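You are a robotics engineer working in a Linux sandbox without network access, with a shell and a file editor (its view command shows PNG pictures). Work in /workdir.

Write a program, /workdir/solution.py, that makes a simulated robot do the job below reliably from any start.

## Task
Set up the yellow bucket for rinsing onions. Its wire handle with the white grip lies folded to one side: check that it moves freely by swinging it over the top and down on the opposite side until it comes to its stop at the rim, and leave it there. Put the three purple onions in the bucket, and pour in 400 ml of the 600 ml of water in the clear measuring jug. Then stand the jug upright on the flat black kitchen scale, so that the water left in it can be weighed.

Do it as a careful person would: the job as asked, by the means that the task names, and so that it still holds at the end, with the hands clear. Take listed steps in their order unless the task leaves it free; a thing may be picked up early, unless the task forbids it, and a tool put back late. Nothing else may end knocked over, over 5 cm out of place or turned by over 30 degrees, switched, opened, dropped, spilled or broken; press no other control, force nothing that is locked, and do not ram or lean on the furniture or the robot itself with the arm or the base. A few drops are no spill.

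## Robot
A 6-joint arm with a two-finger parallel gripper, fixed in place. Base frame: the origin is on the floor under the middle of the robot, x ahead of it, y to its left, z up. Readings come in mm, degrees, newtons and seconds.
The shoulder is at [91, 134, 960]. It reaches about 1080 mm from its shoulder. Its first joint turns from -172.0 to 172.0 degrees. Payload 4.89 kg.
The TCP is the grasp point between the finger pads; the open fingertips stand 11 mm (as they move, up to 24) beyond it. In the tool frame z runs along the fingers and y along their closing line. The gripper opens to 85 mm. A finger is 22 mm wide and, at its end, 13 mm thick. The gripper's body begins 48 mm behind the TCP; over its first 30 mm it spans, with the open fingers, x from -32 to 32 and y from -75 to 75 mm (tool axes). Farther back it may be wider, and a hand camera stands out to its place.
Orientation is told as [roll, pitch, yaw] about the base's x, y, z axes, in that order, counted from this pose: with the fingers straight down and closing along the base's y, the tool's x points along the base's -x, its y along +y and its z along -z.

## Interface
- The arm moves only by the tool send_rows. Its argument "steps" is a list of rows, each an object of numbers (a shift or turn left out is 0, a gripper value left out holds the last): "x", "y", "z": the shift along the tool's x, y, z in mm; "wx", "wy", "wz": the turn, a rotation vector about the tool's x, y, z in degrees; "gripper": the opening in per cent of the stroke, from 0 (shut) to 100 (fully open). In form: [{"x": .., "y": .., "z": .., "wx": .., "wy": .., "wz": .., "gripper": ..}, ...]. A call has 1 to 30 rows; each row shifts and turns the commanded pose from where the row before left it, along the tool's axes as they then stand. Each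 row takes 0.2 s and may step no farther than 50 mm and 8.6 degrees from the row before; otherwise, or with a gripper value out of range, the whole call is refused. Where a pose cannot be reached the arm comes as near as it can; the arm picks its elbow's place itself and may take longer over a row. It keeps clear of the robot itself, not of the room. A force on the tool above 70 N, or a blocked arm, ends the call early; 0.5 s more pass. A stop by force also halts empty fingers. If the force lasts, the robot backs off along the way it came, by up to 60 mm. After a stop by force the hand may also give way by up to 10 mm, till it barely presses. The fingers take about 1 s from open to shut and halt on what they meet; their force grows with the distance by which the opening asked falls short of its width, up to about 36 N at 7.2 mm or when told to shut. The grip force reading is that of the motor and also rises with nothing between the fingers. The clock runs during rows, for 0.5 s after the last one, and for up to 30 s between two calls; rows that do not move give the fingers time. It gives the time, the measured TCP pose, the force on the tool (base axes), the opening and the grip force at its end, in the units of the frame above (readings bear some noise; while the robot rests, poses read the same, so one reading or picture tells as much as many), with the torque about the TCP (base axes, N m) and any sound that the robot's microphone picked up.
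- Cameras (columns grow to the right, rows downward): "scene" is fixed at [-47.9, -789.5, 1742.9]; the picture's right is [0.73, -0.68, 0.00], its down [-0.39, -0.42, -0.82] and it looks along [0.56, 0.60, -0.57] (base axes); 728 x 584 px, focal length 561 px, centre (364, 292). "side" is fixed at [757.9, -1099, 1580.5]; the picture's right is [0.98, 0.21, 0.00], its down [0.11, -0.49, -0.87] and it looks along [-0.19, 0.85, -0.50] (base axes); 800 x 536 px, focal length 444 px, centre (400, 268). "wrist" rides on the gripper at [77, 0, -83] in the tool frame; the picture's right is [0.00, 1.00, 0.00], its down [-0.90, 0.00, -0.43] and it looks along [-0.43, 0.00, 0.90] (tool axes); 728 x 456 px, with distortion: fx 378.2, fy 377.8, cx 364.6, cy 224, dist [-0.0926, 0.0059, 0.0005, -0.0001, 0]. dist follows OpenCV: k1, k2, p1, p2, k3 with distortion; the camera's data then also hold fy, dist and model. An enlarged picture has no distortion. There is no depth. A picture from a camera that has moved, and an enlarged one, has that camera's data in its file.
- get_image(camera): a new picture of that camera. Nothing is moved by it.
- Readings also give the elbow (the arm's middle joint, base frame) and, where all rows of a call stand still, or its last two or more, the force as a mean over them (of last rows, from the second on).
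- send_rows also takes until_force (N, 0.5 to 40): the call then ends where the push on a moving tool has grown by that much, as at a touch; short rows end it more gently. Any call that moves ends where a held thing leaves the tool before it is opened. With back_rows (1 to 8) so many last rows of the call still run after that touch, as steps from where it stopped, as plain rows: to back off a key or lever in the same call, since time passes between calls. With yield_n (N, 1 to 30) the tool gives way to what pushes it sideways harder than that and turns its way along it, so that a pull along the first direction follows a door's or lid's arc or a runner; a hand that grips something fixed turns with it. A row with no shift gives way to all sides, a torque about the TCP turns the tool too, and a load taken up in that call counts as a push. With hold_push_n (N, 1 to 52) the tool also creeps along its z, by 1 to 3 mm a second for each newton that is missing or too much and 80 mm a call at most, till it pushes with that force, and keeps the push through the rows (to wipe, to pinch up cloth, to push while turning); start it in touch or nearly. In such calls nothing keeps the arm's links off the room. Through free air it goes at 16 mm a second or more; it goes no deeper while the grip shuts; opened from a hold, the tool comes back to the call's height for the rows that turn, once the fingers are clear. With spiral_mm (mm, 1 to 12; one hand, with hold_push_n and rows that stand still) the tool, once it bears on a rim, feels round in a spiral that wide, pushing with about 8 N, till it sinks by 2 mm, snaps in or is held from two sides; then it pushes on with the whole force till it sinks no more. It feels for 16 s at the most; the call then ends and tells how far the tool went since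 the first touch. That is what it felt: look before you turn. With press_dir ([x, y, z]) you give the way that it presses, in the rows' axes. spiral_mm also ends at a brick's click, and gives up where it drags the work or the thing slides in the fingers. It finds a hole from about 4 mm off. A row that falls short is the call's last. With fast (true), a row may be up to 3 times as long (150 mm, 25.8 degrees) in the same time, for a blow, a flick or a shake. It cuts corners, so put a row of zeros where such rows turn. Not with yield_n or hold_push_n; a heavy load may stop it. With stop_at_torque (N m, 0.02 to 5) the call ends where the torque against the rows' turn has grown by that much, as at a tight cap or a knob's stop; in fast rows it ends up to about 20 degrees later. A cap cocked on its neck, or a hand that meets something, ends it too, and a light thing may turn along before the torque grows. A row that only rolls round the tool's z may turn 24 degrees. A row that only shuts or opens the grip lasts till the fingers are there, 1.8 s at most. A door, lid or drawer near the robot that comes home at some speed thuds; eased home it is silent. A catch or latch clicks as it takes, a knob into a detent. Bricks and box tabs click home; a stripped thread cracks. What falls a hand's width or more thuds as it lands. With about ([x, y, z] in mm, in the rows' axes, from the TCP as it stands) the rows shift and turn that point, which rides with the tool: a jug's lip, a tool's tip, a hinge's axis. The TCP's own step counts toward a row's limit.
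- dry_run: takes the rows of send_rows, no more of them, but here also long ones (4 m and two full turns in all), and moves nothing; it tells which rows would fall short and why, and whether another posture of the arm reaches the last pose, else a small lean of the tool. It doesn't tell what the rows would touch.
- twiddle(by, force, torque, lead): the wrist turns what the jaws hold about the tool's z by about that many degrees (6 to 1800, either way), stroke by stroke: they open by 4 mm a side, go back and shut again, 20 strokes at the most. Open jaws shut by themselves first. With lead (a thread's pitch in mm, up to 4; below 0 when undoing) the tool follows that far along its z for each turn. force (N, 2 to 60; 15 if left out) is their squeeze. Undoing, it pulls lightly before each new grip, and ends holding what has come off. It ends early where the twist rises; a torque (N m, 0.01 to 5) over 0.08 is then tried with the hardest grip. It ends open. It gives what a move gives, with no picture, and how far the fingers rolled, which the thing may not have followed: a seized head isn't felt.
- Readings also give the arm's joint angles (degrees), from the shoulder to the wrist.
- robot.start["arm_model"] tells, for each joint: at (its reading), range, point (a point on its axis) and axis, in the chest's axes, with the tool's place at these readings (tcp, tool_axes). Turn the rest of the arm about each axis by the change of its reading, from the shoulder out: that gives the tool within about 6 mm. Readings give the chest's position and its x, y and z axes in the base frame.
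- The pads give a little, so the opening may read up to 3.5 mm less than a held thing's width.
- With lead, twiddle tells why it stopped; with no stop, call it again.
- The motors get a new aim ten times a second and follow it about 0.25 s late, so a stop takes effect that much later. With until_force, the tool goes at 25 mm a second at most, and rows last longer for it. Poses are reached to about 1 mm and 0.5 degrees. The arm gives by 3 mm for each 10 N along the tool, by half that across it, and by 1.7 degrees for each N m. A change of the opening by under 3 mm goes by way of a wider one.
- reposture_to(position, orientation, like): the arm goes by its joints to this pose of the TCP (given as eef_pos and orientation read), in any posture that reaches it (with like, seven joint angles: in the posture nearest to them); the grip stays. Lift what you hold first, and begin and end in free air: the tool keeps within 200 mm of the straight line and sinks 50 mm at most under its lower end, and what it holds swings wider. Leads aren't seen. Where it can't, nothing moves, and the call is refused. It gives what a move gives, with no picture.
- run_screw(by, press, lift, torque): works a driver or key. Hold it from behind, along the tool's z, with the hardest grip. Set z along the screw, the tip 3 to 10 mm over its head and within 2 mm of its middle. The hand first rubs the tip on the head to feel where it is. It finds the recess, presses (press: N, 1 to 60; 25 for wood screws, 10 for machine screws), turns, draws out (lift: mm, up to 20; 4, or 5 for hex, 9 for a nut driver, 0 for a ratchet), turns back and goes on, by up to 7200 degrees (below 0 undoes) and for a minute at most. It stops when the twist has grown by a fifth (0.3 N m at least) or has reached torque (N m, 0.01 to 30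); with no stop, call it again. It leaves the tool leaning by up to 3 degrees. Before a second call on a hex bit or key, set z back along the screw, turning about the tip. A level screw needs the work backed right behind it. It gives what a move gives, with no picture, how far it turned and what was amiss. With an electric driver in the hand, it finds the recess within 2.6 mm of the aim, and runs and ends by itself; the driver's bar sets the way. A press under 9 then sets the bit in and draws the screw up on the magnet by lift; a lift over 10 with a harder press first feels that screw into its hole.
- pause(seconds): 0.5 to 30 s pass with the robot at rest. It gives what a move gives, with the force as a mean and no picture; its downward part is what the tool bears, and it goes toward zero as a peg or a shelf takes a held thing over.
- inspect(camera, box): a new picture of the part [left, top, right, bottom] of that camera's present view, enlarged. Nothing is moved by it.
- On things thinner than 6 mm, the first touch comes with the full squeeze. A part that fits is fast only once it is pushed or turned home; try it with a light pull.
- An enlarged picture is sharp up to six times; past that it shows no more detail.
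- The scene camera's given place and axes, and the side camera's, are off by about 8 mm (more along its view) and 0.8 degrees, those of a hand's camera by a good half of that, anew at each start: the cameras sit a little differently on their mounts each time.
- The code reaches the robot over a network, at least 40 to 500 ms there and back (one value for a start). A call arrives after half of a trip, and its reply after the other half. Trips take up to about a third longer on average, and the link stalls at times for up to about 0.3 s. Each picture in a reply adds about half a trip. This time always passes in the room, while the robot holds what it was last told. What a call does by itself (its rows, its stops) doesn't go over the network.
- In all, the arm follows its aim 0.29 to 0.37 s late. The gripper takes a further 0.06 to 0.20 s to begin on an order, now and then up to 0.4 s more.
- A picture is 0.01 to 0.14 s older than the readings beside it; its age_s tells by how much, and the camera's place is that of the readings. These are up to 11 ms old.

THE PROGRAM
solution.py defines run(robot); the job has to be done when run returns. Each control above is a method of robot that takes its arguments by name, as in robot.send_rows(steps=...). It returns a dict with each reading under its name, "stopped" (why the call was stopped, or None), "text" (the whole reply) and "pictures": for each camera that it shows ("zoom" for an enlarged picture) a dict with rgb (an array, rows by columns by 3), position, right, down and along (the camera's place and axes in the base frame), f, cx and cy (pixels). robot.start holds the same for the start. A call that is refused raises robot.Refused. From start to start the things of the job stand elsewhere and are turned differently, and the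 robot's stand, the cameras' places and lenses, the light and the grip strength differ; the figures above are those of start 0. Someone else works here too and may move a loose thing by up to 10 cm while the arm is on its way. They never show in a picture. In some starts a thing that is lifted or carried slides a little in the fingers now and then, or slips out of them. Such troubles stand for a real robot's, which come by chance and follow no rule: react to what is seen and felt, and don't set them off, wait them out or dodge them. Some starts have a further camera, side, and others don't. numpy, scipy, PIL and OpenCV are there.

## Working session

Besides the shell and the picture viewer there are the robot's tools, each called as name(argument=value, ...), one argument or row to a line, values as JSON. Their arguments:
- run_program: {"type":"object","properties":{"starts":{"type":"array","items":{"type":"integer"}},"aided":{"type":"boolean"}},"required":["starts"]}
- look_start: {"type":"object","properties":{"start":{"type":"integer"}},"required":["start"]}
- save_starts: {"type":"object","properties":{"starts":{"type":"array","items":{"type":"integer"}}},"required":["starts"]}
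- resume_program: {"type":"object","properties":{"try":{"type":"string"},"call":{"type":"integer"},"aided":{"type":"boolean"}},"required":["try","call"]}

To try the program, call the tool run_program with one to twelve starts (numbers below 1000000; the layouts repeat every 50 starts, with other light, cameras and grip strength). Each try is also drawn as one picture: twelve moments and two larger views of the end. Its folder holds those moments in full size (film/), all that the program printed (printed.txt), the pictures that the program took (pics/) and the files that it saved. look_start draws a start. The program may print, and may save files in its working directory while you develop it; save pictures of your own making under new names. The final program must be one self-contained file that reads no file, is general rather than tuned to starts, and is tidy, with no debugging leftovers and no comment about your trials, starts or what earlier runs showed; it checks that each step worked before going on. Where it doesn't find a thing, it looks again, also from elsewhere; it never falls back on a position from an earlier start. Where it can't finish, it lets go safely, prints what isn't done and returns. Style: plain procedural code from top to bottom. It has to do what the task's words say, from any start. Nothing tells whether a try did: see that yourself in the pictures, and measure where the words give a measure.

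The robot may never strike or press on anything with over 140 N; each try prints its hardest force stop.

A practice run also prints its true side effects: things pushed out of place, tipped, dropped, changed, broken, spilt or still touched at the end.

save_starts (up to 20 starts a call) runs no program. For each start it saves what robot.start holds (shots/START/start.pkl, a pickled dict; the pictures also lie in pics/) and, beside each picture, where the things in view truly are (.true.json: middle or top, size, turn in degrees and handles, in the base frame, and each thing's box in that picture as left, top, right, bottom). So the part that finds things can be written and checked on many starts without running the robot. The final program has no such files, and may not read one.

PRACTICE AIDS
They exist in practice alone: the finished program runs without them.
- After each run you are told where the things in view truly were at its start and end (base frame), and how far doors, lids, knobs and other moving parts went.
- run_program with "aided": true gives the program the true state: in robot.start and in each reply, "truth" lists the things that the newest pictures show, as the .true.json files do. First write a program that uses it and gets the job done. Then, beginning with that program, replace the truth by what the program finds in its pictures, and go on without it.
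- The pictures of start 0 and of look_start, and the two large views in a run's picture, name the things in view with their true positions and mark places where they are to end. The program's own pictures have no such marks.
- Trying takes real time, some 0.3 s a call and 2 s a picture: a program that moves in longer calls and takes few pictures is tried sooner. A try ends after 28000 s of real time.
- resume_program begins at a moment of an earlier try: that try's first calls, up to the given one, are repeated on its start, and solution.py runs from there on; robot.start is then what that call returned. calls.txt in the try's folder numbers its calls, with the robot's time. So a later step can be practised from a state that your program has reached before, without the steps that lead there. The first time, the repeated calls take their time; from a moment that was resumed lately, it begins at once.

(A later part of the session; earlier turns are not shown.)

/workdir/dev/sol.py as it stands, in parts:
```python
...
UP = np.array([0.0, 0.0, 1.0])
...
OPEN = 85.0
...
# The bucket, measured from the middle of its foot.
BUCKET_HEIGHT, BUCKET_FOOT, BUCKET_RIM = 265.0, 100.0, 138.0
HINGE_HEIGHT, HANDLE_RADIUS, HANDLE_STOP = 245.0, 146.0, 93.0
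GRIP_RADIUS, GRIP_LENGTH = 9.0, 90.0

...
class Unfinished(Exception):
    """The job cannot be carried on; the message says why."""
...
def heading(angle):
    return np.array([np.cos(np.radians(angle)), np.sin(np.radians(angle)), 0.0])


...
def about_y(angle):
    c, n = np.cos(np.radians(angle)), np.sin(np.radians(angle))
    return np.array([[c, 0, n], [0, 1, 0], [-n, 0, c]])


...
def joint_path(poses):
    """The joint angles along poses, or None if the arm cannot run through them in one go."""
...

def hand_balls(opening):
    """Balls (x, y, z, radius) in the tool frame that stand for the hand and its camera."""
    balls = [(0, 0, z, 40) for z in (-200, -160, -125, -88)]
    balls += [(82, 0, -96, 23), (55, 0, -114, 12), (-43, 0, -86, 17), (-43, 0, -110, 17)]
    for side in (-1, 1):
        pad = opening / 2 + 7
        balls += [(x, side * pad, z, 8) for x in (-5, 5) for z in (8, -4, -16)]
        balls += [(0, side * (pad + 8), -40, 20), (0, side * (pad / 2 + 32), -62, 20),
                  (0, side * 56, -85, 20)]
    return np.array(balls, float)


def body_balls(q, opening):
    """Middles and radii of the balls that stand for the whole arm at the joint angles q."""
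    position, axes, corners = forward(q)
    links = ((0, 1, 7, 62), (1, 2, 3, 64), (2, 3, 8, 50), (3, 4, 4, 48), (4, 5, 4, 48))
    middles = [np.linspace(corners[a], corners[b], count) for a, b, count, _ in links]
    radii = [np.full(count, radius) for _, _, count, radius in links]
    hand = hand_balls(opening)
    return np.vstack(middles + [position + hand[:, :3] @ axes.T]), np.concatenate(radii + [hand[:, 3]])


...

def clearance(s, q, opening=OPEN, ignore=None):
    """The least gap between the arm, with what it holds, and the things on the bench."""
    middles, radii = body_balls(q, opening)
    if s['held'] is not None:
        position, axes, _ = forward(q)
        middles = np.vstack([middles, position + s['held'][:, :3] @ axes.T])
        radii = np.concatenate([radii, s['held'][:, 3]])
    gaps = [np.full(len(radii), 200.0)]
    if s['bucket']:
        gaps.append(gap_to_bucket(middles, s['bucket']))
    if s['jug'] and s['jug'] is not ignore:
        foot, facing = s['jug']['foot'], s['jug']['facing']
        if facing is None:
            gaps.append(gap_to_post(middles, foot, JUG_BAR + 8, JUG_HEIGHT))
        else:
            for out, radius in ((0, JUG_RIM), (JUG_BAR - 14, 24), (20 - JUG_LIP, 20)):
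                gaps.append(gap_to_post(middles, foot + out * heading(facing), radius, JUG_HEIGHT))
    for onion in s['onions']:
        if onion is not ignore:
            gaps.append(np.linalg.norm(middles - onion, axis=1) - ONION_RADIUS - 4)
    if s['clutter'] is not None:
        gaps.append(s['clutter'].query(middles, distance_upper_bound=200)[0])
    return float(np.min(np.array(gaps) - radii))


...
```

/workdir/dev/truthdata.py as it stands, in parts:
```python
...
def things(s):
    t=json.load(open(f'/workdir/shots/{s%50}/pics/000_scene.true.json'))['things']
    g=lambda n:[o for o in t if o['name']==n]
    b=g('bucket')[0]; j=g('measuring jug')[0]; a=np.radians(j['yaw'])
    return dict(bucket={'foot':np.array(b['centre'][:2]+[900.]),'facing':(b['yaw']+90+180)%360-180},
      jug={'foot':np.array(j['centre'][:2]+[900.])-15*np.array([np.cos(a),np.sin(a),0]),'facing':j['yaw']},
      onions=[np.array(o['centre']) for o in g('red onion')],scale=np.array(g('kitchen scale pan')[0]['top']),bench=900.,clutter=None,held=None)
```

```bash
cd /workdir/src; python3 - <<'E'
import re
t=open('20_arm.py').read()
t=t.replace('''def hand_balls(opening):
    """Balls (x, y, z, radius) in the tool frame that stand for the hand and its camera."""''','''def hand_balls(opening, pads):
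    """Balls (x, y, z, radius) in the tool frame that stand for the hand and its camera."""''')
t=t.replace("for x in (-5, 5) for z in (8, -4, -16)]","for x in (-5, 5) for z in (8, -4, -16) if pads]")
t=t.replace("def body_balls(q, opening):","def body_balls(q, opening, pads):").replace("hand = hand_balls(opening)","hand = hand_balls(opening, pads)")
t=t.replace("def clearance(s, q, opening=OPEN, ignore=None):","def clearance(s, q, opening=OPEN, ignore=None, pads=True):").replace("body_balls(q, opening)\n    if","body_balls(q, opening, pads)\n    if")
open('20_arm.py','w').write(t)
t=open('10_head.py').read()
t=t.replace("GRIP_RADIUS, GRIP_LENGTH = 9.0, 90.0","GRIP_RADIUS, GRIP_LENGTH, WIRE_RADIUS = 9.0, 90.0, 2.2").replace("265.0, 100.0, 138.0","265.0, 100.0, 141.0")
open('10_head.py','w').write(t)
E
cat > 50_steps.py <<'E'


# ---------------------------------------------------------------- the bucket's handle

def cage_opening(style, angle):
    """Wide near the rim, which passes between the fingers, and close round the handle on top."""
    return float(np.interp(abs(angle), (14, 54), (2 * style['radius'] + 12, OPEN)))


def handle_pose(bucket, style, angle, lean, back=0.0, gap=0.0):
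    """The pose and opening with the handle, `angle` from upright, lying on the lower finger.

    The fingers straddle the handle at style['spot'] degrees round its bow from the grip. They
    lean by `lean` to get under it. The hand stands `back` along them, and `gap` off the handle.
    """
    side, hinge = heading(bucket['facing']), heading(bucket['facing'] + 90)
    a, spot, slope, sway = np.radians([angle, style['spot'], angle - lean, style['sway']])
    outwards = np.cos(spot) * (np.sin(a) * side + np.cos(a) * UP) + np.sin(spot) * hinge
    falling = np.cos(a) * side - np.sin(a) * UP
    along = np.sin(slope) * falling - np.cos(slope) * outwards
    across = np.cos(slope) * falling + np.sin(slope) * outwards
    closing = style['roll'] * across
    axes = np.stack([np.cross(closing, along), closing, along], 1) @ about_y(style['sway'])
    opening = cage_opening(style, angle)
    tip = 24.0 - 13.0 * (opening / OPEN) ** 3
    depth = (style['overlap'] - 11.0 * abs(np.sin(sway))) / np.cos(sway) - tip
    slack = (opening / 2 - style['radius'] - gap) * np.clip(angle / 10.0, -1, 1)
    touch = bucket['foot'] + HINGE_HEIGHT * UP + HANDLE_RADIUS * outwards
    return touch - slack * across + (depth - back) * axes[:, 2], axes, opening


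def swing_poses(bucket, style, angles, back=0.0, gap=0.0):
    leans = np.interp(angles, KEY_ANGLES, style['leans'])
    return [handle_pose(bucket, style, angle, lean, back, gap) for angle, lean in zip(angles, leans)]


def reachable_leans(bucket, style, wishes):
    """For each key angle, the lean nearest to the wish that the arm can reach; None if one has none."""
    leans = []
    for angle, wish in zip(KEY_ANGLES, wishes):
        stands = ((0, 0), (45, 8)) if abs(angle) > 90 else ((-4, 0), (4, 0))
        for change in sorted(range(-30, 31, 3), key=abs):
            if abs(angle) > 90 and change * angle > 0:
                continue
            poses = [handle_pose(bucket, style, angle, wish + change, *stand) for stand in stands]
            if joint_path(poses) is not None:
                leans.append(wish + change)
                break
        else:
            return None
    return np.array(leans)


def plan_swing(s):
    """How to carry the handle: by the grip, or by the wire where the hand cannot get under the grip.

    A finger that leans too little pushes the light bucket away instead of lifting the handle.
    """
    bucket, best = s['bucket'], None
    for spot in (0, 35, -35, 45, -45, 55, -55, 62, -62):
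        if best is not None and best[0] < abs(spot):
            break
        radius, wish, least, overlap = (GRIP_RADIUS, 29, 20, 22) if spot == 0 else (WIRE_RADIUS, 44, 35, 11)
        wishes = wish * np.clip(KEY_ANGLES / 75.0, -1, 1)
        for roll, sway in itertools.product((1, -1), (0, 12, -12, 24, -24, 36, -36)):
            style = {'spot': spot, 'radius': radius, 'overlap': overlap, 'roll': roll, 'sway': sway}
            style['leans'] = reachable_leans(bucket, style, wishes)
            if style['leans'] is None or style['leans'][-1] < least or style['leans'][0] > 0:
                continue
            poses = swing_poses(bucket, style, np.linspace(HANDLE_STOP, -HANDLE_STOP, 49))
            path = joint_path(poses)
            if path is None:
                continue
            gap = min(clearance(s, q, pose[2], pads=False) for q, pose in zip(path[::2], poses[::2]))
            miss = np.abs(style['leans'] - wishes)
            cost = abs(spot) + miss[-1] + 0.5 * miss[0] + miss.mean() + 0.4 * abs(sway)
            cost += np.abs(path[:, 5]).max() / 40 + 10 * max(0.0, 3 - gap)
            if best is None or cost < best[0]:
                best = (cost, style)
    if best is None:
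        raise Unfinished("the bucket's handle is out of reach")
    return best[1]
E
sed -i 's/^GRIP_RADIUS, GRIP_LENGTH.*/&\nKEY_ANGLES = np.linspace(-HANDLE_STOP, HANDLE_STOP, 13)/' 10_head.py
cd /workdir; cat src/*.py > dev/sol.py; cd dev; python3 - <<'E'
from sol import *; from truthdata import things
import time
for k in range(50):
    s=things(k); t=time.time()
    try:
        st=plan_swing(s); P=swing_poses(s['bucket'],st,np.linspace(93,-93,49)); path=joint_path(P)
        if st['spot'] or st['sway'] or st['leans'][0]>-28 or st['leans'][-1]<28: print(k,s['bucket']['facing'],st['spot'],st['roll'],st['sway'],np.round(st['leans'][::-1]).astype(int).tolist(),round(min(clearance(s,q,p[2],pads=False) for q,p in zip(path,P)),1),round(time.time()-t,1))
    except Unfinished as e: print(k,e)
E
```

```text
0 0.0 0 1 24 [20, 23, 21, 18, 12, 6, 0, -6, -12, -18, -24, -29, -29] 2.5 0.6
2 -25.0 0 -1 -24 [29, 29, 24, 18, 12, 6, 0, -6, -12, -18, -24, -29, -29] 4.4 0.7
8 1.0 0 1 12 [20, 23, 21, 18, 12, 6, 0, -6, -12, -18, -24, -29, -29] 2.7 0.6
10 -9.0 0 -1 -12 [26, 29, 24, 18, 12, 6, 0, -6, -12, -18, -24, -29, -29] 4.0 0.8
12 27.0 35 -1 36 [44, 44, 36, 27, 18, 9, 0, -9, -18, -27, -36, -44, -44] 8.8 2.4
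14 0.0 0 1 36 [23, 26, 24, 18, 12, 6, 0, -6, -12, -18, -24, -29, -29] 2.0 0.5
15 -2.0 0 -1 -24 [26, 29, 24, 18, 12, 6, 0, -6, -12, -18, -24, -29, -29] 3.8 0.7
16 -9.0 0 -1 -24 [29, 29, 24, 18, 12, 6, 0, -6, -12, -18, -24, -29, -29] 4.4 0.6
17 -87.0 0 -1 -12 [29, 29, 24, 18, 12, 6, 0, -6, -12, -18, -24, -29, -29] 4.7 0.4
21 -149.0 0 -1 -12 [29, 29, 24, 18, 12, 6, 0, -6, -12, -18, -24, -26, -23] 3.4 0.7
23 66.0 0 1 -24 [29, 29, 24, 18, 12, 6, 0, -6, -12, -18, -24, -29, -29] 4.4 0.6
27 -4.0 0 1 12 [26, 29, 24, 18, 12, 6, 0, -6, -12, -18, -24, -29, -29] 4.0 0.4
30 -174.0 0 -1 36 [29, 29, 24, 18, 12, 6, 0, -6, -12, -18, -24, -26, -23] 2.0 0.8
31 4.0 -35 1 36 [44, 44, 36, 27, 18, 9, 0, -9, -18, -27, -36, -44, -44] 8.8 2.5
35 -13.0 0 1 36 [29, 29, 24, 18, 12, 6, 0, -6, -12, -18, -24, -29, -29] 3.2 0.7
36 22.0 -35 1 36 [44, 44, 36, 27, 18, 9, 0, -9, -18, -27, -36, -44, -44] 8.8 2.6
37 25.0 0 -1 36 [29, 29, 24, 18, 12, 6, 0, -6, -12, -18, -24, -29, -29] 3.2 0.5
38 -175.0 0 -1 12 [29, 29, 24, 18, 12, 6, 0, -6, -6, -9, -12, -14, -11] 0.8 1.9
39 -111.0 0 -1 -24 [29, 29, 24, 18, 12, 6, 0, -6, -12, -18, -24, -29, -29] 4.4 0.5
41 -175.0 0 -1 24 [29, 29, 24, 18, 12, 6, 0, -6, -9, -12, -15, -17, -14] 1.2 1.7
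42 -14.0 0 -1 -12 [29, 29, 24, 18, 12, 6, 0, -6, -12, -18, -24, -29, -29] 4.7 0.7
43 15.0 0 1 36 [29, 29, 24, 18, 12, 6, 0, -6, -12, -18, -24, -29, -29] 3.2 0.4
44 19.0 -45 1 36 [44, 44, 36, 27, 18, 9, 0, -9, -18, -27, -36, -44, -44] 8.9 4.5
45 -92.0 0 -1 -12 [29, 29, 24, 18, 12, 6, 0, -6, -12, -18, -24, -29, -29] 4.7 0.7
46 0.0 -35 1 36 [44, 44, 36, 27, 18, 9, 0, -9, -18, -27, -36, -44, -44] 8.8 3.5
47 -173.0 0 -1 36 [29, 29, 24, 18, 12, 6, 0, -6, -12, -15, -18, -20, -17] 0.7 3.1
48 -179.0 0 -1 24 [29, 29, 24, 18, 12, 6, 0, -6, -12, -18, -24, -26, -23] 3.1 0.9
49 0.0 0 1 36 [29, 29, 24, 18, 12, 6, 0, -6, -12, -18, -24, -29, -29] 3.2 0.5
```

```bash
cd /workdir; ls; ls src dev runs; cat src/10_head.py src/20_arm.py
```

```text
dev
m.png
m0.png
m1.png
mont.py
pics
runs
shots
solution.py
src
start0
summ.py
summ2.py
dev:
aided1.py
cal5.npy
core0.py
io_.py
kin.py
lib.py
mv.py
slice.py
sol.py
truthdata.py
vis0.py

runs:
004_start0
005_start7
006_start7
007_start4
007_start7
008_start0
009_start44
010_start44
011_start44
012_start6

src:
10_head.py
20_arm.py
30_camera.py
50_steps.py
60_steps.py
"""Set up the bucket for rinsing onions: swing its handle over, put the onions in,
pour 400 ml from the jug and stand the jug on the scale.

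Lengths are in mm, angles in degrees, forces in newtons, places in the base frame.
A pose is (position, axes), with the tool's x, y and z as the columns of axes.
All that is known about the robot and the bench is kept in one dict, s.
"""
import itertools

import cv2
import numpy as np
from scipy.optimize import least_squares
from scipy.spatial import cKDTree
from scipy.spatial.transform import Rotation

UP = np.array([0.0, 0.0, 1.0])

# The arm and its hand.
BASE = np.array([60.0, 0.0, 960.0])
UPPER_ARM, FOREARM, WRIST_SIDE, WRIST_LINK, HAND = 425.0, 392.0, 134.0, 100.0, 242.1
JOINT_RANGE = np.array([[-165, 165], [-90, 107], [12, 158], [-60, 267], [15, 165], [-171, 171]])
FINGERS_DOWN = np.diag([-1.0, 1.0, -1.0])
OPEN = 85.0
CAMERA_PLACE = np.array([77.0, 0.0, -83.0])

# The bucket, measured from the middle of its foot.
BUCKET_HEIGHT, BUCKET_FOOT, BUCKET_RIM = 265.0, 100.0, 141.0
HINGE_HEIGHT, HANDLE_RADIUS, HANDLE_STOP = 245.0, 146.0, 93.0
GRIP_RADIUS, GRIP_LENGTH, WIRE_RADIUS = 9.0, 90.0, 2.2
KEY_ANGLES = np.linspace(-HANDLE_STOP, HANDLE_STOP, 13)

# The jug, measured from the middle of its foot.
JUG_HEIGHT, JUG_FOOT, JUG_RIM, JUG_LIP = 145.0, 52.0, 60.0, 71.0
JUG_BAR, JUG_BAR_WIDTH, JUG_HOLD_HEIGHT = 95.0, 22.0, 98.0

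ONIONS, ONION_RADIUS = 3, 30.0
SCALE_HEIGHT = 18.0
POUR_ML = 400.0
ENTRY_TILT = 34.0
ML_PER_NEWTON = 1000.0 / 9.81


class Unfinished(Exception):
    """The job cannot be carried on; the message says why."""


# ---------------------------------------------------------------- geometry of the arm

def unit(v):
    return np.asarray(v, float) / np.linalg.norm(v)


def heading(angle):
    return np.array([np.cos(np.radians(angle)), np.sin(np.radians(angle)), 0.0])


def bearing(v):
    return float(np.degrees(np.arctan2(v[1], v[0])))


def wrapped(angle):
    return (angle + 180.0) % 360.0 - 180.0


def flat_distance(a, b):
    return float(np.hypot(a[0] - b[0], a[1] - b[1]))


def about_x(angle):
    c, n = np.cos(np.radians(angle)), np.sin(np.radians(angle))
    return np.array([[1, 0, 0], [0, c, -n], [0, n, c]])


def about_y(angle):
    c, n = np.cos(np.radians(angle)), np.sin(np.radians(angle))
    return np.array([[c, 0, n], [0, 1, 0], [-n, 0, c]])


def about_z(angle):
    c, n = np.cos(np.radians(angle)), np.sin(np.radians(angle))
    return np.array([[c, -n, 0], [n, c, 0], [0, 0, 1]])


def turn_between(axes, other):
    """The rotation vector, in degrees and in the first axes, that leads to the other."""
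    return np.degrees(Rotation.from_matrix(axes.T @ other).as_rotvec())


def hand_axes(facing, lean=0.0):
    """Fingers down, leaning towards the bearing `facing`, the way that the camera looks."""
    return about_z(facing) @ about_y(-lean) @ FINGERS_DOWN


def forward(q):
    """The tool's pose and the corners of the arm at the joint angles q."""
    turn = about_z(q[0])
    side = turn[:, 1]
    shoulder = BASE + 138.0 * side
    elbow = shoulder + UPPER_ARM * (turn @ about_y(q[1]))[:, 2]
    inner_elbow = elbow - 131.0 * side
    wrist = inner_elbow + FOREARM * (turn @ about_y(q[1] + q[2]))[:, 2]
    outer_wrist = wrist + 127.0 * side
    link = turn @ about_y(q[1] + q[2] - q[3])
    root = outer_wrist + WRIST_LINK * link[:, 0]
    axes = link @ about_x(90.0 - q[4]) @ about_z(-q[5]) @ FINGERS_DOWN
    corners = np.array([shoulder, elbow, inner_elbow, wrist, outer_wrist, root])
    return root + HAND * axes[:, 2], axes, corners


def inverse(position, axes):
    """The joint angles for a pose, elbow up, or None where it is not well within reach."""
    root = position - HAND * axes[:, 2] - BASE
    away = np.hypot(root[0], root[1])
    if away < 2 * WRIST_SIDE:
        return None
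    first = bearing(root) - np.degrees(np.arcsin(WRIST_SIDE / away))
    hand = about_z(-first) @ axes @ FINGERS_DOWN
    pitch = np.degrees(np.arctan2(hand[0, 2], hand[2, 2]))
    sway = -np.degrees(np.arcsin(np.clip(hand[1, 2], -1, 1)))
    roll = -bearing((about_y(pitch) @ about_x(sway)).T @ hand[:, 0])
    x, _, z = about_z(-first) @ root - WRIST_LINK * about_y(pitch)[:, 0]
    cosine = (x * x + z * z - UPPER_ARM ** 2 - FOREARM ** 2) / (2 * UPPER_ARM * FOREARM)
    if abs(cosine) > 1:
        return None
    bend = np.arccos(cosine)
    lift = np.arctan2(x, z) - np.arctan2(FOREARM * np.sin(bend), UPPER_ARM + FOREARM * cosine)
    lift, bend = np.degrees([lift, bend])
    q = np.array([first, lift, bend, lift + bend - pitch, 90.0 - sway, roll])
    return q if np.all((q > JOINT_RANGE[:, 0]) & (q < JOINT_RANGE[:, 1])) else None


def joint_path(poses):
    """The joint angles along poses, or None if the arm cannot run through them in one go."""
    path = []
    for pose in poses:
        q = inverse(pose[0], pose[1])
        if q is None or (path and abs(q[5] - path[-1][5]) > 120):
            return None
        path.append(q)


# ---------------------------------------------------------------- room around the arm

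def hand_balls(opening, pads):
    """Balls (x, y, z, radius) in the tool frame that stand for the hand and its camera."""
    balls = [(0, 0, z, 40) for z in (-200, -160, -125, -88)]
    balls += [(82, 0, -96, 23), (55, 0, -114, 12), (-43, 0, -86, 17), (-43, 0, -110, 17)]
    for side in (-1, 1):
        pad = opening / 2 + 7
        balls += [(x, side * pad, z, 8) for x in (-5, 5) for z in (8, -4, -16) if pads]
        balls += [(0, side * (pad + 8), -40, 20), (0, side * (pad / 2 + 32), -62, 20),
                  (0, side * 56, -85, 20)]
    return np.array(balls, float)


def body_balls(q, opening, pads):
    """Middles and radii of the balls that stand for the whole arm at the joint angles q."""
    position, axes, corners = forward(q)
    links = ((0, 1, 7, 62), (1, 2, 3, 64), (2, 3, 8, 50), (3, 4, 4, 48), (4, 5, 4, 48))
    middles = [np.linspace(corners[a], corners[b], count) for a, b, count, _ in links]
    radii = [np.full(count, radius) for _, _, count, radius in links]
    hand = hand_balls(opening, pads)
    return np.vstack(middles + [position + hand[:, :3] @ axes.T]), np.concatenate(radii + [hand[:, 3]])


def gap_to_bucket(points, bucket):
    """How far points are from the bucket's wall, its rim and the folded handle."""
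    local = points - bucket['foot']
    section = np.stack([np.hypot(local[:, 0], local[:, 1]), local[:, 2]], 1)
    foot, top = np.array([BUCKET_FOOT - 3, 0]), np.array([BUCKET_RIM - 8, BUCKET_HEIGHT - 3])
    along = np.clip((section - foot) @ (top - foot) / np.sum((top - foot) ** 2), 0, 1)
    wall = np.linalg.norm(section - foot - along[:, None] * (top - foot), axis=1) - 3
    rim = np.linalg.norm(section - [BUCKET_RIM, BUCKET_HEIGHT - 16], axis=1) - 16
    return np.minimum(wall, rim)


def gap_to_post(points, foot, radius, height):
    """How far points are from an upright cylinder."""
    local = points - foot
    out, above = np.hypot(local[:, 0], local[:, 1]) - radius, local[:, 2] - height
    return np.hypot(np.maximum(out, 0), np.maximum(above, 0)) + np.minimum(np.maximum(out, above), 0)


def clearance(s, q, opening=OPEN, ignore=None, pads=True):
    """The least gap between the arm, with what it holds, and the things on the bench."""
    middles, radii = body_balls(q, opening, pads)
    if s['held'] is not None:
        position, axes, _ = forward(q)
        middles = np.vstack([middles, position + s['held'][:, :3] @ axes.T])
        radii = np.concatenate([radii, s['held'][:, 3]])
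    gaps = [np.full(len(radii), 200.0)]
    if s['bucket']:
        gaps.append(gap_to_bucket(middles, s['bucket']))
    if s['jug'] and s['jug'] is not ignore:
        foot, facing = s['jug']['foot'], s['jug']['facing']
        if facing is None:
            gaps.append(gap_to_post(middles, foot, JUG_BAR + 8, JUG_HEIGHT))
        else:
            for out, radius in ((0, JUG_RIM), (JUG_BAR - 14, 24), (20 - JUG_LIP, 20)):
                gaps.append(gap_to_post(middles, foot + out * heading(facing), radius, JUG_HEIGHT))
    for onion in s['onions']:
        if onion is not ignore:
            gaps.append(np.linalg.norm(middles - onion, axis=1) - ONION_RADIUS - 4)
    if s['clutter'] is not None:
        gaps.append(s['clutter'].query(middles, distance_upper_bound=200)[0])
    return float(np.min(np.array(gaps) - radii))


# ---------------------------------------------------------------- moving

def measured_pose(s):
    reading = s['reading']
    turn = Rotation.from_euler('xyz', reading['orientation'], degrees=True).as_matrix()
    return np.array(reading['eef_pos'], float), turn @ FINGERS_DOWN


def measured_joints(s):
    return np.delete(np.array(s['reading']['joint angles'], float), 2)


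def finger_gap(s):
    return s['reading']['gripper_width']


def follow(s, poses, **options):
    """Run through poses, one row each; a third entry is the opening. False if cut short."""
    for first in range(0, len(poses), 30):
        position, axes = s['pose']
        rows = []
        for pose in poses[first:first + 30]:
            step = np.concatenate([axes.T @ (pose[0] - position), turn_between(axes, pose[1])])
            rows.append(dict(zip(('x', 'y', 'z', 'wx', 'wy', 'wz'), step.tolist())))
            if len(pose) > 2:
                rows[-1]['gripper'] = float(np.clip(100.0 * pose[2] / OPEN, 0, 100))
            position, axes = pose[:2]
        s['reading'] = s['robot'].send_rows(steps=rows, **options)
        if s['reading']['stopped'] or np.linalg.norm(measured_pose(s)[0] - position) > 12:
            s['pose'] = measured_pose(s)
            return False
        s['pose'] = (position, axes)
    return True


def paced(pose_at, step, turn):
    """Rows along pose_at(0..1) that set off and end softly, each within step and turn."""
    shares = np.linspace(0, 1, 41)
    poses = [pose_at(share) for share in shares]
    lengths = [max(np.linalg.norm(b[0] - a[0]) / step, np.linalg.norm(turn_between(a[1], b[1])) / turn, 1e-6)
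               for a, b in zip(poses, poses[1:])]
    done = np.concatenate([[0], np.cumsum(lengths)])
    for count in itertools.count(1):
        speeds = np.minimum(1, np.minimum(np.arange(1, count + 1), np.arange(count, 0, -1)) / 3)
        if speeds.sum() >= done[-1]:
            marks = np.cumsum(speeds) / speeds.sum() * done[-1]
            return [pose_at(share) for share in np.interp(marks, done, shares)]


def straight(start, end):
    """The straight way between two poses, as a function of the share that is covered."""
    turn = np.radians(turn_between(start[1], end[1]))
    return lambda share: (start[0] + share * (end[0] - start[0]),
                          start[1] @ Rotation.from_rotvec(share * turn).as_matrix())


def move(s, position, axes=None, step=30.0, turn=6.0, **options):
    """Go straight to a pose. False if cut short."""
    end = (position, s['pose'][1] if axes is None else axes)
    return follow(s, paced(straight(s['pose'], end), step, turn), **options)


def set_fingers(s, opening):
    follow(s, [(*s['pose'], opening)])


def rest(s, seconds):
    """Stand still and give the mean force on the tool."""
    s['reading'] = s['robot'].pause(seconds=seconds)
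    return np.array(s['reading']['mean force'])


def raised(s, q, height):
    """Joint angles with the fingers down at a height over the bench, above q or nearer in."""
    position = forward(q)[0]
    out = heading(bearing(position - BASE))
    for pull in range(0, 400, 20):
        place = np.array([position[0], position[1], s['bench'] + height]) - pull * out
        above = inverse(place, hand_axes(q[0]))
        if above is not None:
            return np.append(above[:5], q[5])
    return q


def travel(s, position, axes, step=44.0, turn=7.5):
    """Go to a pose by the joints, over the top of what is in the way. False if cut short."""
    start, end = measured_joints(s), inverse(position, axes)
    if end is None:
        raise Unfinished('a place that the hand has to go to is out of reach')
    routes = [[start, end]]
    for height in (250, 340, 420):
        first, last = raised(s, start, height), raised(s, end, height)
        routes += [[start, last, end], [start, first, end], [start, first, last, end]]
    wanted = min(30.0, clearance(s, start) - 2, clearance(s, end) - 2)
    lowest = min(s['pose'][0][2], position[2]) - 10
    best, best_gap = None, -np.inf
    for route in routes:
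        samples = np.vstack([np.linspace(a, b, 16) for a, b in zip(route, route[1:])])
        if min(forward(q)[0][2] for q in samples) < lowest:
            continue
        gap = min(clearance(s, q) for q in samples)
        if gap > best_gap:
            best, best_gap = route, gap
        if gap >= wanted:
            break
    if best_gap < min(0.0, wanted):
        raise Unfinished('there is no free way for the arm')
    poses = []
    for a, b in zip(best, best[1:]):
        poses += paced(lambda share: forward(a + share * (b - a))[:2], step, turn)
    return follow(s, poses[:-1] + [(position, axes)])
```

```bash
cd /workdir; cat src/30_camera.py src/50_steps.py src/60_steps.py
```

```text
# ---------------------------------------------------------------- the hand's camera

def mounted(picture, mount):
    """A picture with its camera's pose corrected by the mount's shift and turn."""
    axes = np.stack([picture['right'], picture['down'], picture['along']], 1)
    return {'raw': picture, 'rgb': picture['rgb'],
            'place': picture['position'] + axes @ mount[:3],
            'axes': axes @ Rotation.from_rotvec(np.radians(mount[3:6])).as_matrix(),
            'focal': np.array([picture['f'], picture.get('fy', picture['f'])]),
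            'centre': np.array([picture['cx'], picture['cy']]) - 0.5,
            'dist': picture.get('dist', np.zeros(5))}


def distorted(view, xy):
    k1, k2, p1, p2, k3 = view['dist']
    x, y = xy[:, 0], xy[:, 1]
    r2 = x * x + y * y
    scale = 1 + r2 * (k1 + r2 * (k2 + r2 * k3))
    return np.stack([x * scale + 2 * p1 * x * y + p2 * (r2 + 2 * x * x),
                     y * scale + 2 * p2 * x * y + p1 * (r2 + 2 * y * y)], 1)


def project(view, points):
    """The pixels of points; those behind the camera or far to its side land off the picture."""
    local = (np.reshape(points, (-1, 3)) - view['place']) @ view['axes']
    xy = local[:, :2] / np.maximum(local[:, 2:], 1e-3)
    beside = np.hypot(xy[:, 0], xy[:, 1]) > 1.5
    xy[beside] = 0
    pixels = view['centre'] + view['focal'] * distorted(view, xy)
    pixels[beside] = -1000
    return pixels.reshape(np.shape(points)[:-1] + (2,))


def rays(view, pixels):
    seen = (np.reshape(pixels, (-1, 2)) - view['centre']) / view['focal']
    xy = seen.copy()
    for _ in range(10):
        xy += seen - distorted(view, xy)
    directions = np.column_stack([xy, np.ones(len(xy))]) @ view['axes'].T
    return directions / np.linalg.norm(directions, axis=1, keepdims=True)


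def on_level(view, pixels, height):
    """Where the rays of pixels meet the level plane at a height."""
    directions = rays(view, pixels)
    return view['place'] + directions * (height - view['place'][2]) / np.minimum(directions[:, 2:], -1e-3)


def sample(image, pixels, outside=0.0):
    """The image's values at pixels, given as an array of rows by columns by 2."""
    maps = np.asarray(pixels, np.float32)
    return cv2.remap(image, maps[..., 0], maps[..., 1], cv2.INTER_LINEAR, borderValue=(outside,) * 4)


def look(s, target=None, size=None):
    """A picture from the hand, or an enlarged one of what lies within `size` of a target."""
    rest(s, 0.5)
    if target is None:
        return mounted(s['robot'].get_image(camera='wrist')['pictures']['wrist'], s['mount'])
    position, axes = measured_pose(s)
    view = dict(s['lens'], place=position + axes @ CAMERA_PLACE, axes=axes @ s['lens']['axes'])
    rows, columns = view['rgb'].shape[:2]
    half = min(size * view['focal'][0] / np.linalg.norm(target - view['place']), rows / 2)
    half = np.array([half * columns / rows, half])
    middle = np.clip(project(view, target), half, [columns, rows] - half)
    box = np.concatenate([middle - half, middle + half]).round().astype(int).tolist()
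    return mounted(s['robot'].inspect(camera='wrist', box=box)['pictures']['zoom'], s['mount'])


def viewpoint(target, facing, slant, distance):
    """The pose whose camera sees a target, clear of the fingers, on a line `slant` from plumb."""
    axes = hand_axes(facing, slant - 16.0)
    sight = about_z(facing) @ about_y(-slant) @ -UP
    return target - distance * sight - axes @ CAMERA_PLACE, axes


def go_to_view(s, target, facing, slant, distance):
    """Go to the free viewpoint that is most like the one asked for. False if there is none."""
    changes = itertools.product((0, 20, -20, 45, -45), (0, 10, 20, 30), (1, 0.88, 1.15, 0.76))
    for turn, more, scale in sorted(changes, key=lambda c: abs(c[0]) / 2 + c[1] + 80 * abs(c[2] - 1)):
        pose = viewpoint(target, facing + turn, slant + more, distance * scale)
        q = inverse(*pose)
        if q is not None and clearance(s, q) > 35:
            return travel(s, *pose)
    return False


# ---------------------------------------------------------------- the bucket's handle

def cage_opening(style, angle):
    """Wide near the rim, which passes between the fingers, and close round the handle on top."""
    return float(np.interp(abs(angle), (14, 54), (2 * style['radius'] + 12, OPEN)))


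def handle_pose(bucket, style, angle, lean, back=0.0, gap=0.0):
    """The pose and opening with the handle, `angle` from upright, lying on the lower finger.

    The fingers straddle the handle at style['spot'] degrees round its bow from the grip. They
    lean by `lean` to get under it. The hand stands `back` along them, and `gap` off the handle.
    """
    side, hinge = heading(bucket['facing']), heading(bucket['facing'] + 90)
    a, spot, slope, sway = np.radians([angle, style['spot'], angle - lean, style['sway']])
    outwards = np.cos(spot) * (np.sin(a) * side + np.cos(a) * UP) + np.sin(spot) * hinge
    falling = np.cos(a) * side - np.sin(a) * UP
    along = np.sin(slope) * falling - np.cos(slope) * outwards
    across = np.cos(slope) * falling + np.sin(slope) * outwards
    closing = style['roll'] * across
    axes = np.stack([np.cross(closing, along), closing, along], 1) @ about_y(style['sway'])
    opening = cage_opening(style, angle)
    tip = 24.0 - 13.0 * (opening / OPEN) ** 3
    depth = (style['overlap'] - 11.0 * abs(np.sin(sway))) / np.cos(sway) - tip
    slack = (opening / 2 - style['radius'] - gap) * np.clip(angle / 10.0, -1, 1)
    touch = bucket['foot'] + HINGE_HEIGHT * UP + HANDLE_RADIUS * outwards
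    return touch - slack * across + (depth - back) * axes[:, 2], axes, opening


def swing_poses(bucket, style, angles, back=0.0, gap=0.0):
    leans = np.interp(angles, KEY_ANGLES, style['leans'])
    return [handle_pose(bucket, style, angle, lean, back, gap) for angle, lean in zip(angles, leans)]


def reachable_leans(bucket, style, wishes):
    """For each key angle, the lean nearest to the wish that the arm can reach; None if one has none."""
    leans = []
    for angle, wish in zip(KEY_ANGLES, wishes):
        stands = ((0, 0), (45, 8)) if abs(angle) > 90 else ((-4, 0), (4, 0))
        for change in sorted(range(-30, 31, 3), key=abs):
            if abs(angle) > 90 and change * angle > 0:
                continue
            poses = [handle_pose(bucket, style, angle, wish + change, *stand) for stand in stands]
            if joint_path(poses) is not None:
                leans.append(wish + change)
                break
        else:
            return None
    return np.array(leans)


def plan_swing(s):
    """How to carry the handle: by the grip, or by the wire where the hand cannot get under the grip.

    A finger that leans too little pushes the light bucket away instead of lifting the handle.
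    """
    bucket, best = s['bucket'], None
    for spot in (0, 35, -35, 45, -45, 55, -55, 62, -62):
        if best is not None and best[0] < abs(spot):
            break
        radius, wish, least, overlap = (GRIP_RADIUS, 29, 20, 22) if spot == 0 else (WIRE_RADIUS, 44, 35, 11)
        wishes = wish * np.clip(KEY_ANGLES / 75.0, -1, 1)
        for roll, sway in itertools.product((1, -1), (0, 12, -12, 24, -24, 36, -36)):
            style = {'spot': spot, 'radius': radius, 'overlap': overlap, 'roll': roll, 'sway': sway}
            style['leans'] = reachable_leans(bucket, style, wishes)
            if style['leans'] is None or style['leans'][-1] < least or style['leans'][0] > 0:
                continue
            poses = swing_poses(bucket, style, np.linspace(HANDLE_STOP, -HANDLE_STOP, 49))
            path = joint_path(poses)
            if path is None:
                continue
            gap = min(clearance(s, q, pose[2], pads=False) for q, pose in zip(path[::2], poses[::2]))
            miss = np.abs(style['leans'] - wishes)
            cost = abs(spot) + miss[-1] + 0.5 * miss[0] + miss.mean() + 0.4 * abs(sway)
            cost += np.abs(path[:, 5]).max() / 40 + 10 * max(0.0, 3 - gap)
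            if best is None or cost < best[0]:
                best = (cost, style)
    if best is None:
        raise Unfinished("the bucket's handle is out of reach")
    return best[1]


def swing_handle(s):
    """Carry the handle on a finger from the side where it lies over to its other stop."""
    bucket, style = s['bucket'], plan_swing(s)
    first, last = [HANDLE_STOP], [-HANDLE_STOP - 2]
    travel(s, *swing_poses(bucket, style, first, back=50, out=8)[0][:2])
    look(s)
    move(s, *swing_poses(bucket, style, first, out=8)[0][:2], step=15)
    move(s, *swing_poses(bucket, style, first, out=-1)[0][:2], step=4)
    rising = np.concatenate([np.arange(HANDLE_STOP - 2, 66, -2), np.arange(64, 0, -4)])
    poses = [swing_poses(bucket, style, [a], out=np.interp(a, (50, 75, 93), (0, -3, -1)))[0] for a in rising]
    falling = np.concatenate([np.arange(0, -66, -4), np.arange(-66, last[0] - 1, -1.5)])
    poses += [swing_poses(bucket, style, [a], out=np.interp(-a, (50, 75), (0, -1.5)))[0] for a in falling]
    follow(s, poses)
    move(s, *swing_poses(bucket, style, last, out=8)[0][:2], step=3)
    move(s, *swing_poses(bucket, style, [-HANDLE_STOP], back=50, out=8)[0][:2], step=15)
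    look(s)
    bucket['facing'] = wrapped(bucket['facing'] + 180)


# ---------------------------------------------------------------- the onions

def plan_onion_grasp(s, onion):
    """The hand's axes that leave most room around an onion, as near to upright as may be."""
    roll, best = measured_joints(s)[5], None
    for lean, facing in itertools.product((0, 12, -12, 24, -24, 36), range(-180, 180, 15)):
        axes = hand_axes(facing, lean)
        path = joint_path([(onion - back * axes[:, 2], axes) for back in (0, 40, 80, 120)])
        if path is None:
            continue
        gap = min(clearance(s, q, ignore=onion) for q in path)
        score = min(gap, 15) + 0.3 * min(gap, 40) - 0.3 * abs(lean) - abs(path[0, 5] - roll) / 50
        if best is None or score > best[0]:
            best = (score, axes)
    if best is None:
        raise Unfinished('an onion is out of reach')
    return best[1]


def plan_release(s):
    """The pose low in the bucket to let an onion go, beside those that are in it."""
    foot, roll, best = s['bucket']['foot'], measured_joints(s)[5], None
    for lean, facing, shift in itertools.product((0, 10, -10), range(-180, 180, 20), (15, 35)):
        axes, lowest = hand_axes(facing, lean), None
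        for height in range(320, 50, -10):
            place = foot + shift * heading(facing) + height * UP
            q = inverse(place, axes)
            if q is None or clearance(s, q) < 12:
                break
            lowest = (height + abs(q[5] - roll) / 20 + 0.3 * abs(lean), place, axes)
        if lowest and (best is None or lowest[0] < best[0]):
            best = lowest
    if best is None or best[1][2] > foot[2] + 200:
        raise Unfinished('the hand cannot reach down into the bucket')
    return best[1:]


def fetch_onion(s, onion):
    axes = plan_onion_grasp(s, onion)
    travel(s, onion - 120 * axes[:, 2], axes)
    look(s)
    move(s, onion - 3 * axes[:, 2], step=25)
    set_fingers(s, 0)
    s['onions'] = [other for other in s['onions'] if other is not onion]
    s['held'] = np.array([[0, 0, 3, ONION_RADIUS + 2]])
    w = finger_gap(s)
    ok = move(s, onion - 120 * axes[:, 2], step=20)
    place, axes = plan_release(s)
    above = np.append(place[:2], s['bench'] + 320)
    ok = ok and travel(s, above, axes)
    ok = ok and move(s, place, step=30)
    print('onion', w, finger_gap(s), ok, round(place[2]), s['reading']['stopped'])
    set_fingers(s, OPEN)
    s['held'] = None
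    if ok:
        move(s, above, step=35)
    look(s)
    s['onions'].append(np.append(place[:2], s['bench'] + 35))


# ---------------------------------------------------------------- the jug

def jug_hand_axes(spout, tilt, roll):
    """The hand on the jug's handle, the spout towards a bearing and tipped down by `tilt`."""
    return about_z(spout) @ about_y(tilt) @ hand_axes(roll)


def standing_pose(foot, spout, roll):
    """The hand on the handle of the upright jug whose foot is at a place."""
    return foot - JUG_BAR * heading(spout) + JUG_HOLD_HEIGHT * UP, jug_hand_axes(spout, 0, roll)


def pouring_pose(bucket, spout, tilt, roll):
    """The hand with the jug's lip over the bucket and all of the jug just above the rim."""
    turn = about_z(spout) @ about_y(tilt)
    drop = (turn @ [JUG_LIP - JUG_FOOT, 0, JUG_HEIGHT])[2]
    lip = bucket['foot'] - 10 * heading(spout) + (BUCKET_HEIGHT + 15 + max(drop, 10)) * UP
    position = lip + turn @ [-JUG_LIP - JUG_BAR, 0, JUG_HOLD_HEIGHT - JUG_HEIGHT]
    return position, jug_hand_axes(spout, tilt, roll)


def entry_poses(bucket, spout, roll, pull):
    """The way from upright, `pull` nearer to the robot, to the tilt at which water is yet to run."""
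    inwards = -heading(bearing(bucket['foot'] - BASE))

    def pose_at(share):
        position, axes = pouring_pose(bucket, spout, ENTRY_TILT * share, roll)
        return position + pull * (1 - share) * inwards, axes
    return pose_at


def plan_pour(s, roll):
    """The spout's bearing for the pour, and the way into it."""
    bucket, now, best = s['bucket'], measured_joints(s), None
    for spout, pull in itertools.product(range(-180, 180, 10), (0, 40, 80, 120, 160, 200, 240)):
        entry = entry_poses(bucket, spout, roll, pull)
        poses = [entry(share) for share in np.linspace(0, 1, 6)]
        path = joint_path(poses + [pouring_pose(bucket, spout, tilt, roll) for tilt in range(40, 91, 10)])
        if path is None or min(clearance(s, q, JUG_BAR_WIDTH) for q in path) < 5:
            continue
        cost = np.abs(path[:, 4] - 90).max() + abs(path[0, 5] - now[5]) / 8 + pull / 10
        cost += 3 * max(0, 25 - path[:, 2].min())
        if best is None or cost < best[0]:
            best = (cost, spout, entry)
    if best is None:
        raise Unfinished('the arm cannot tip the jug over the bucket')
    return best[1:]
```

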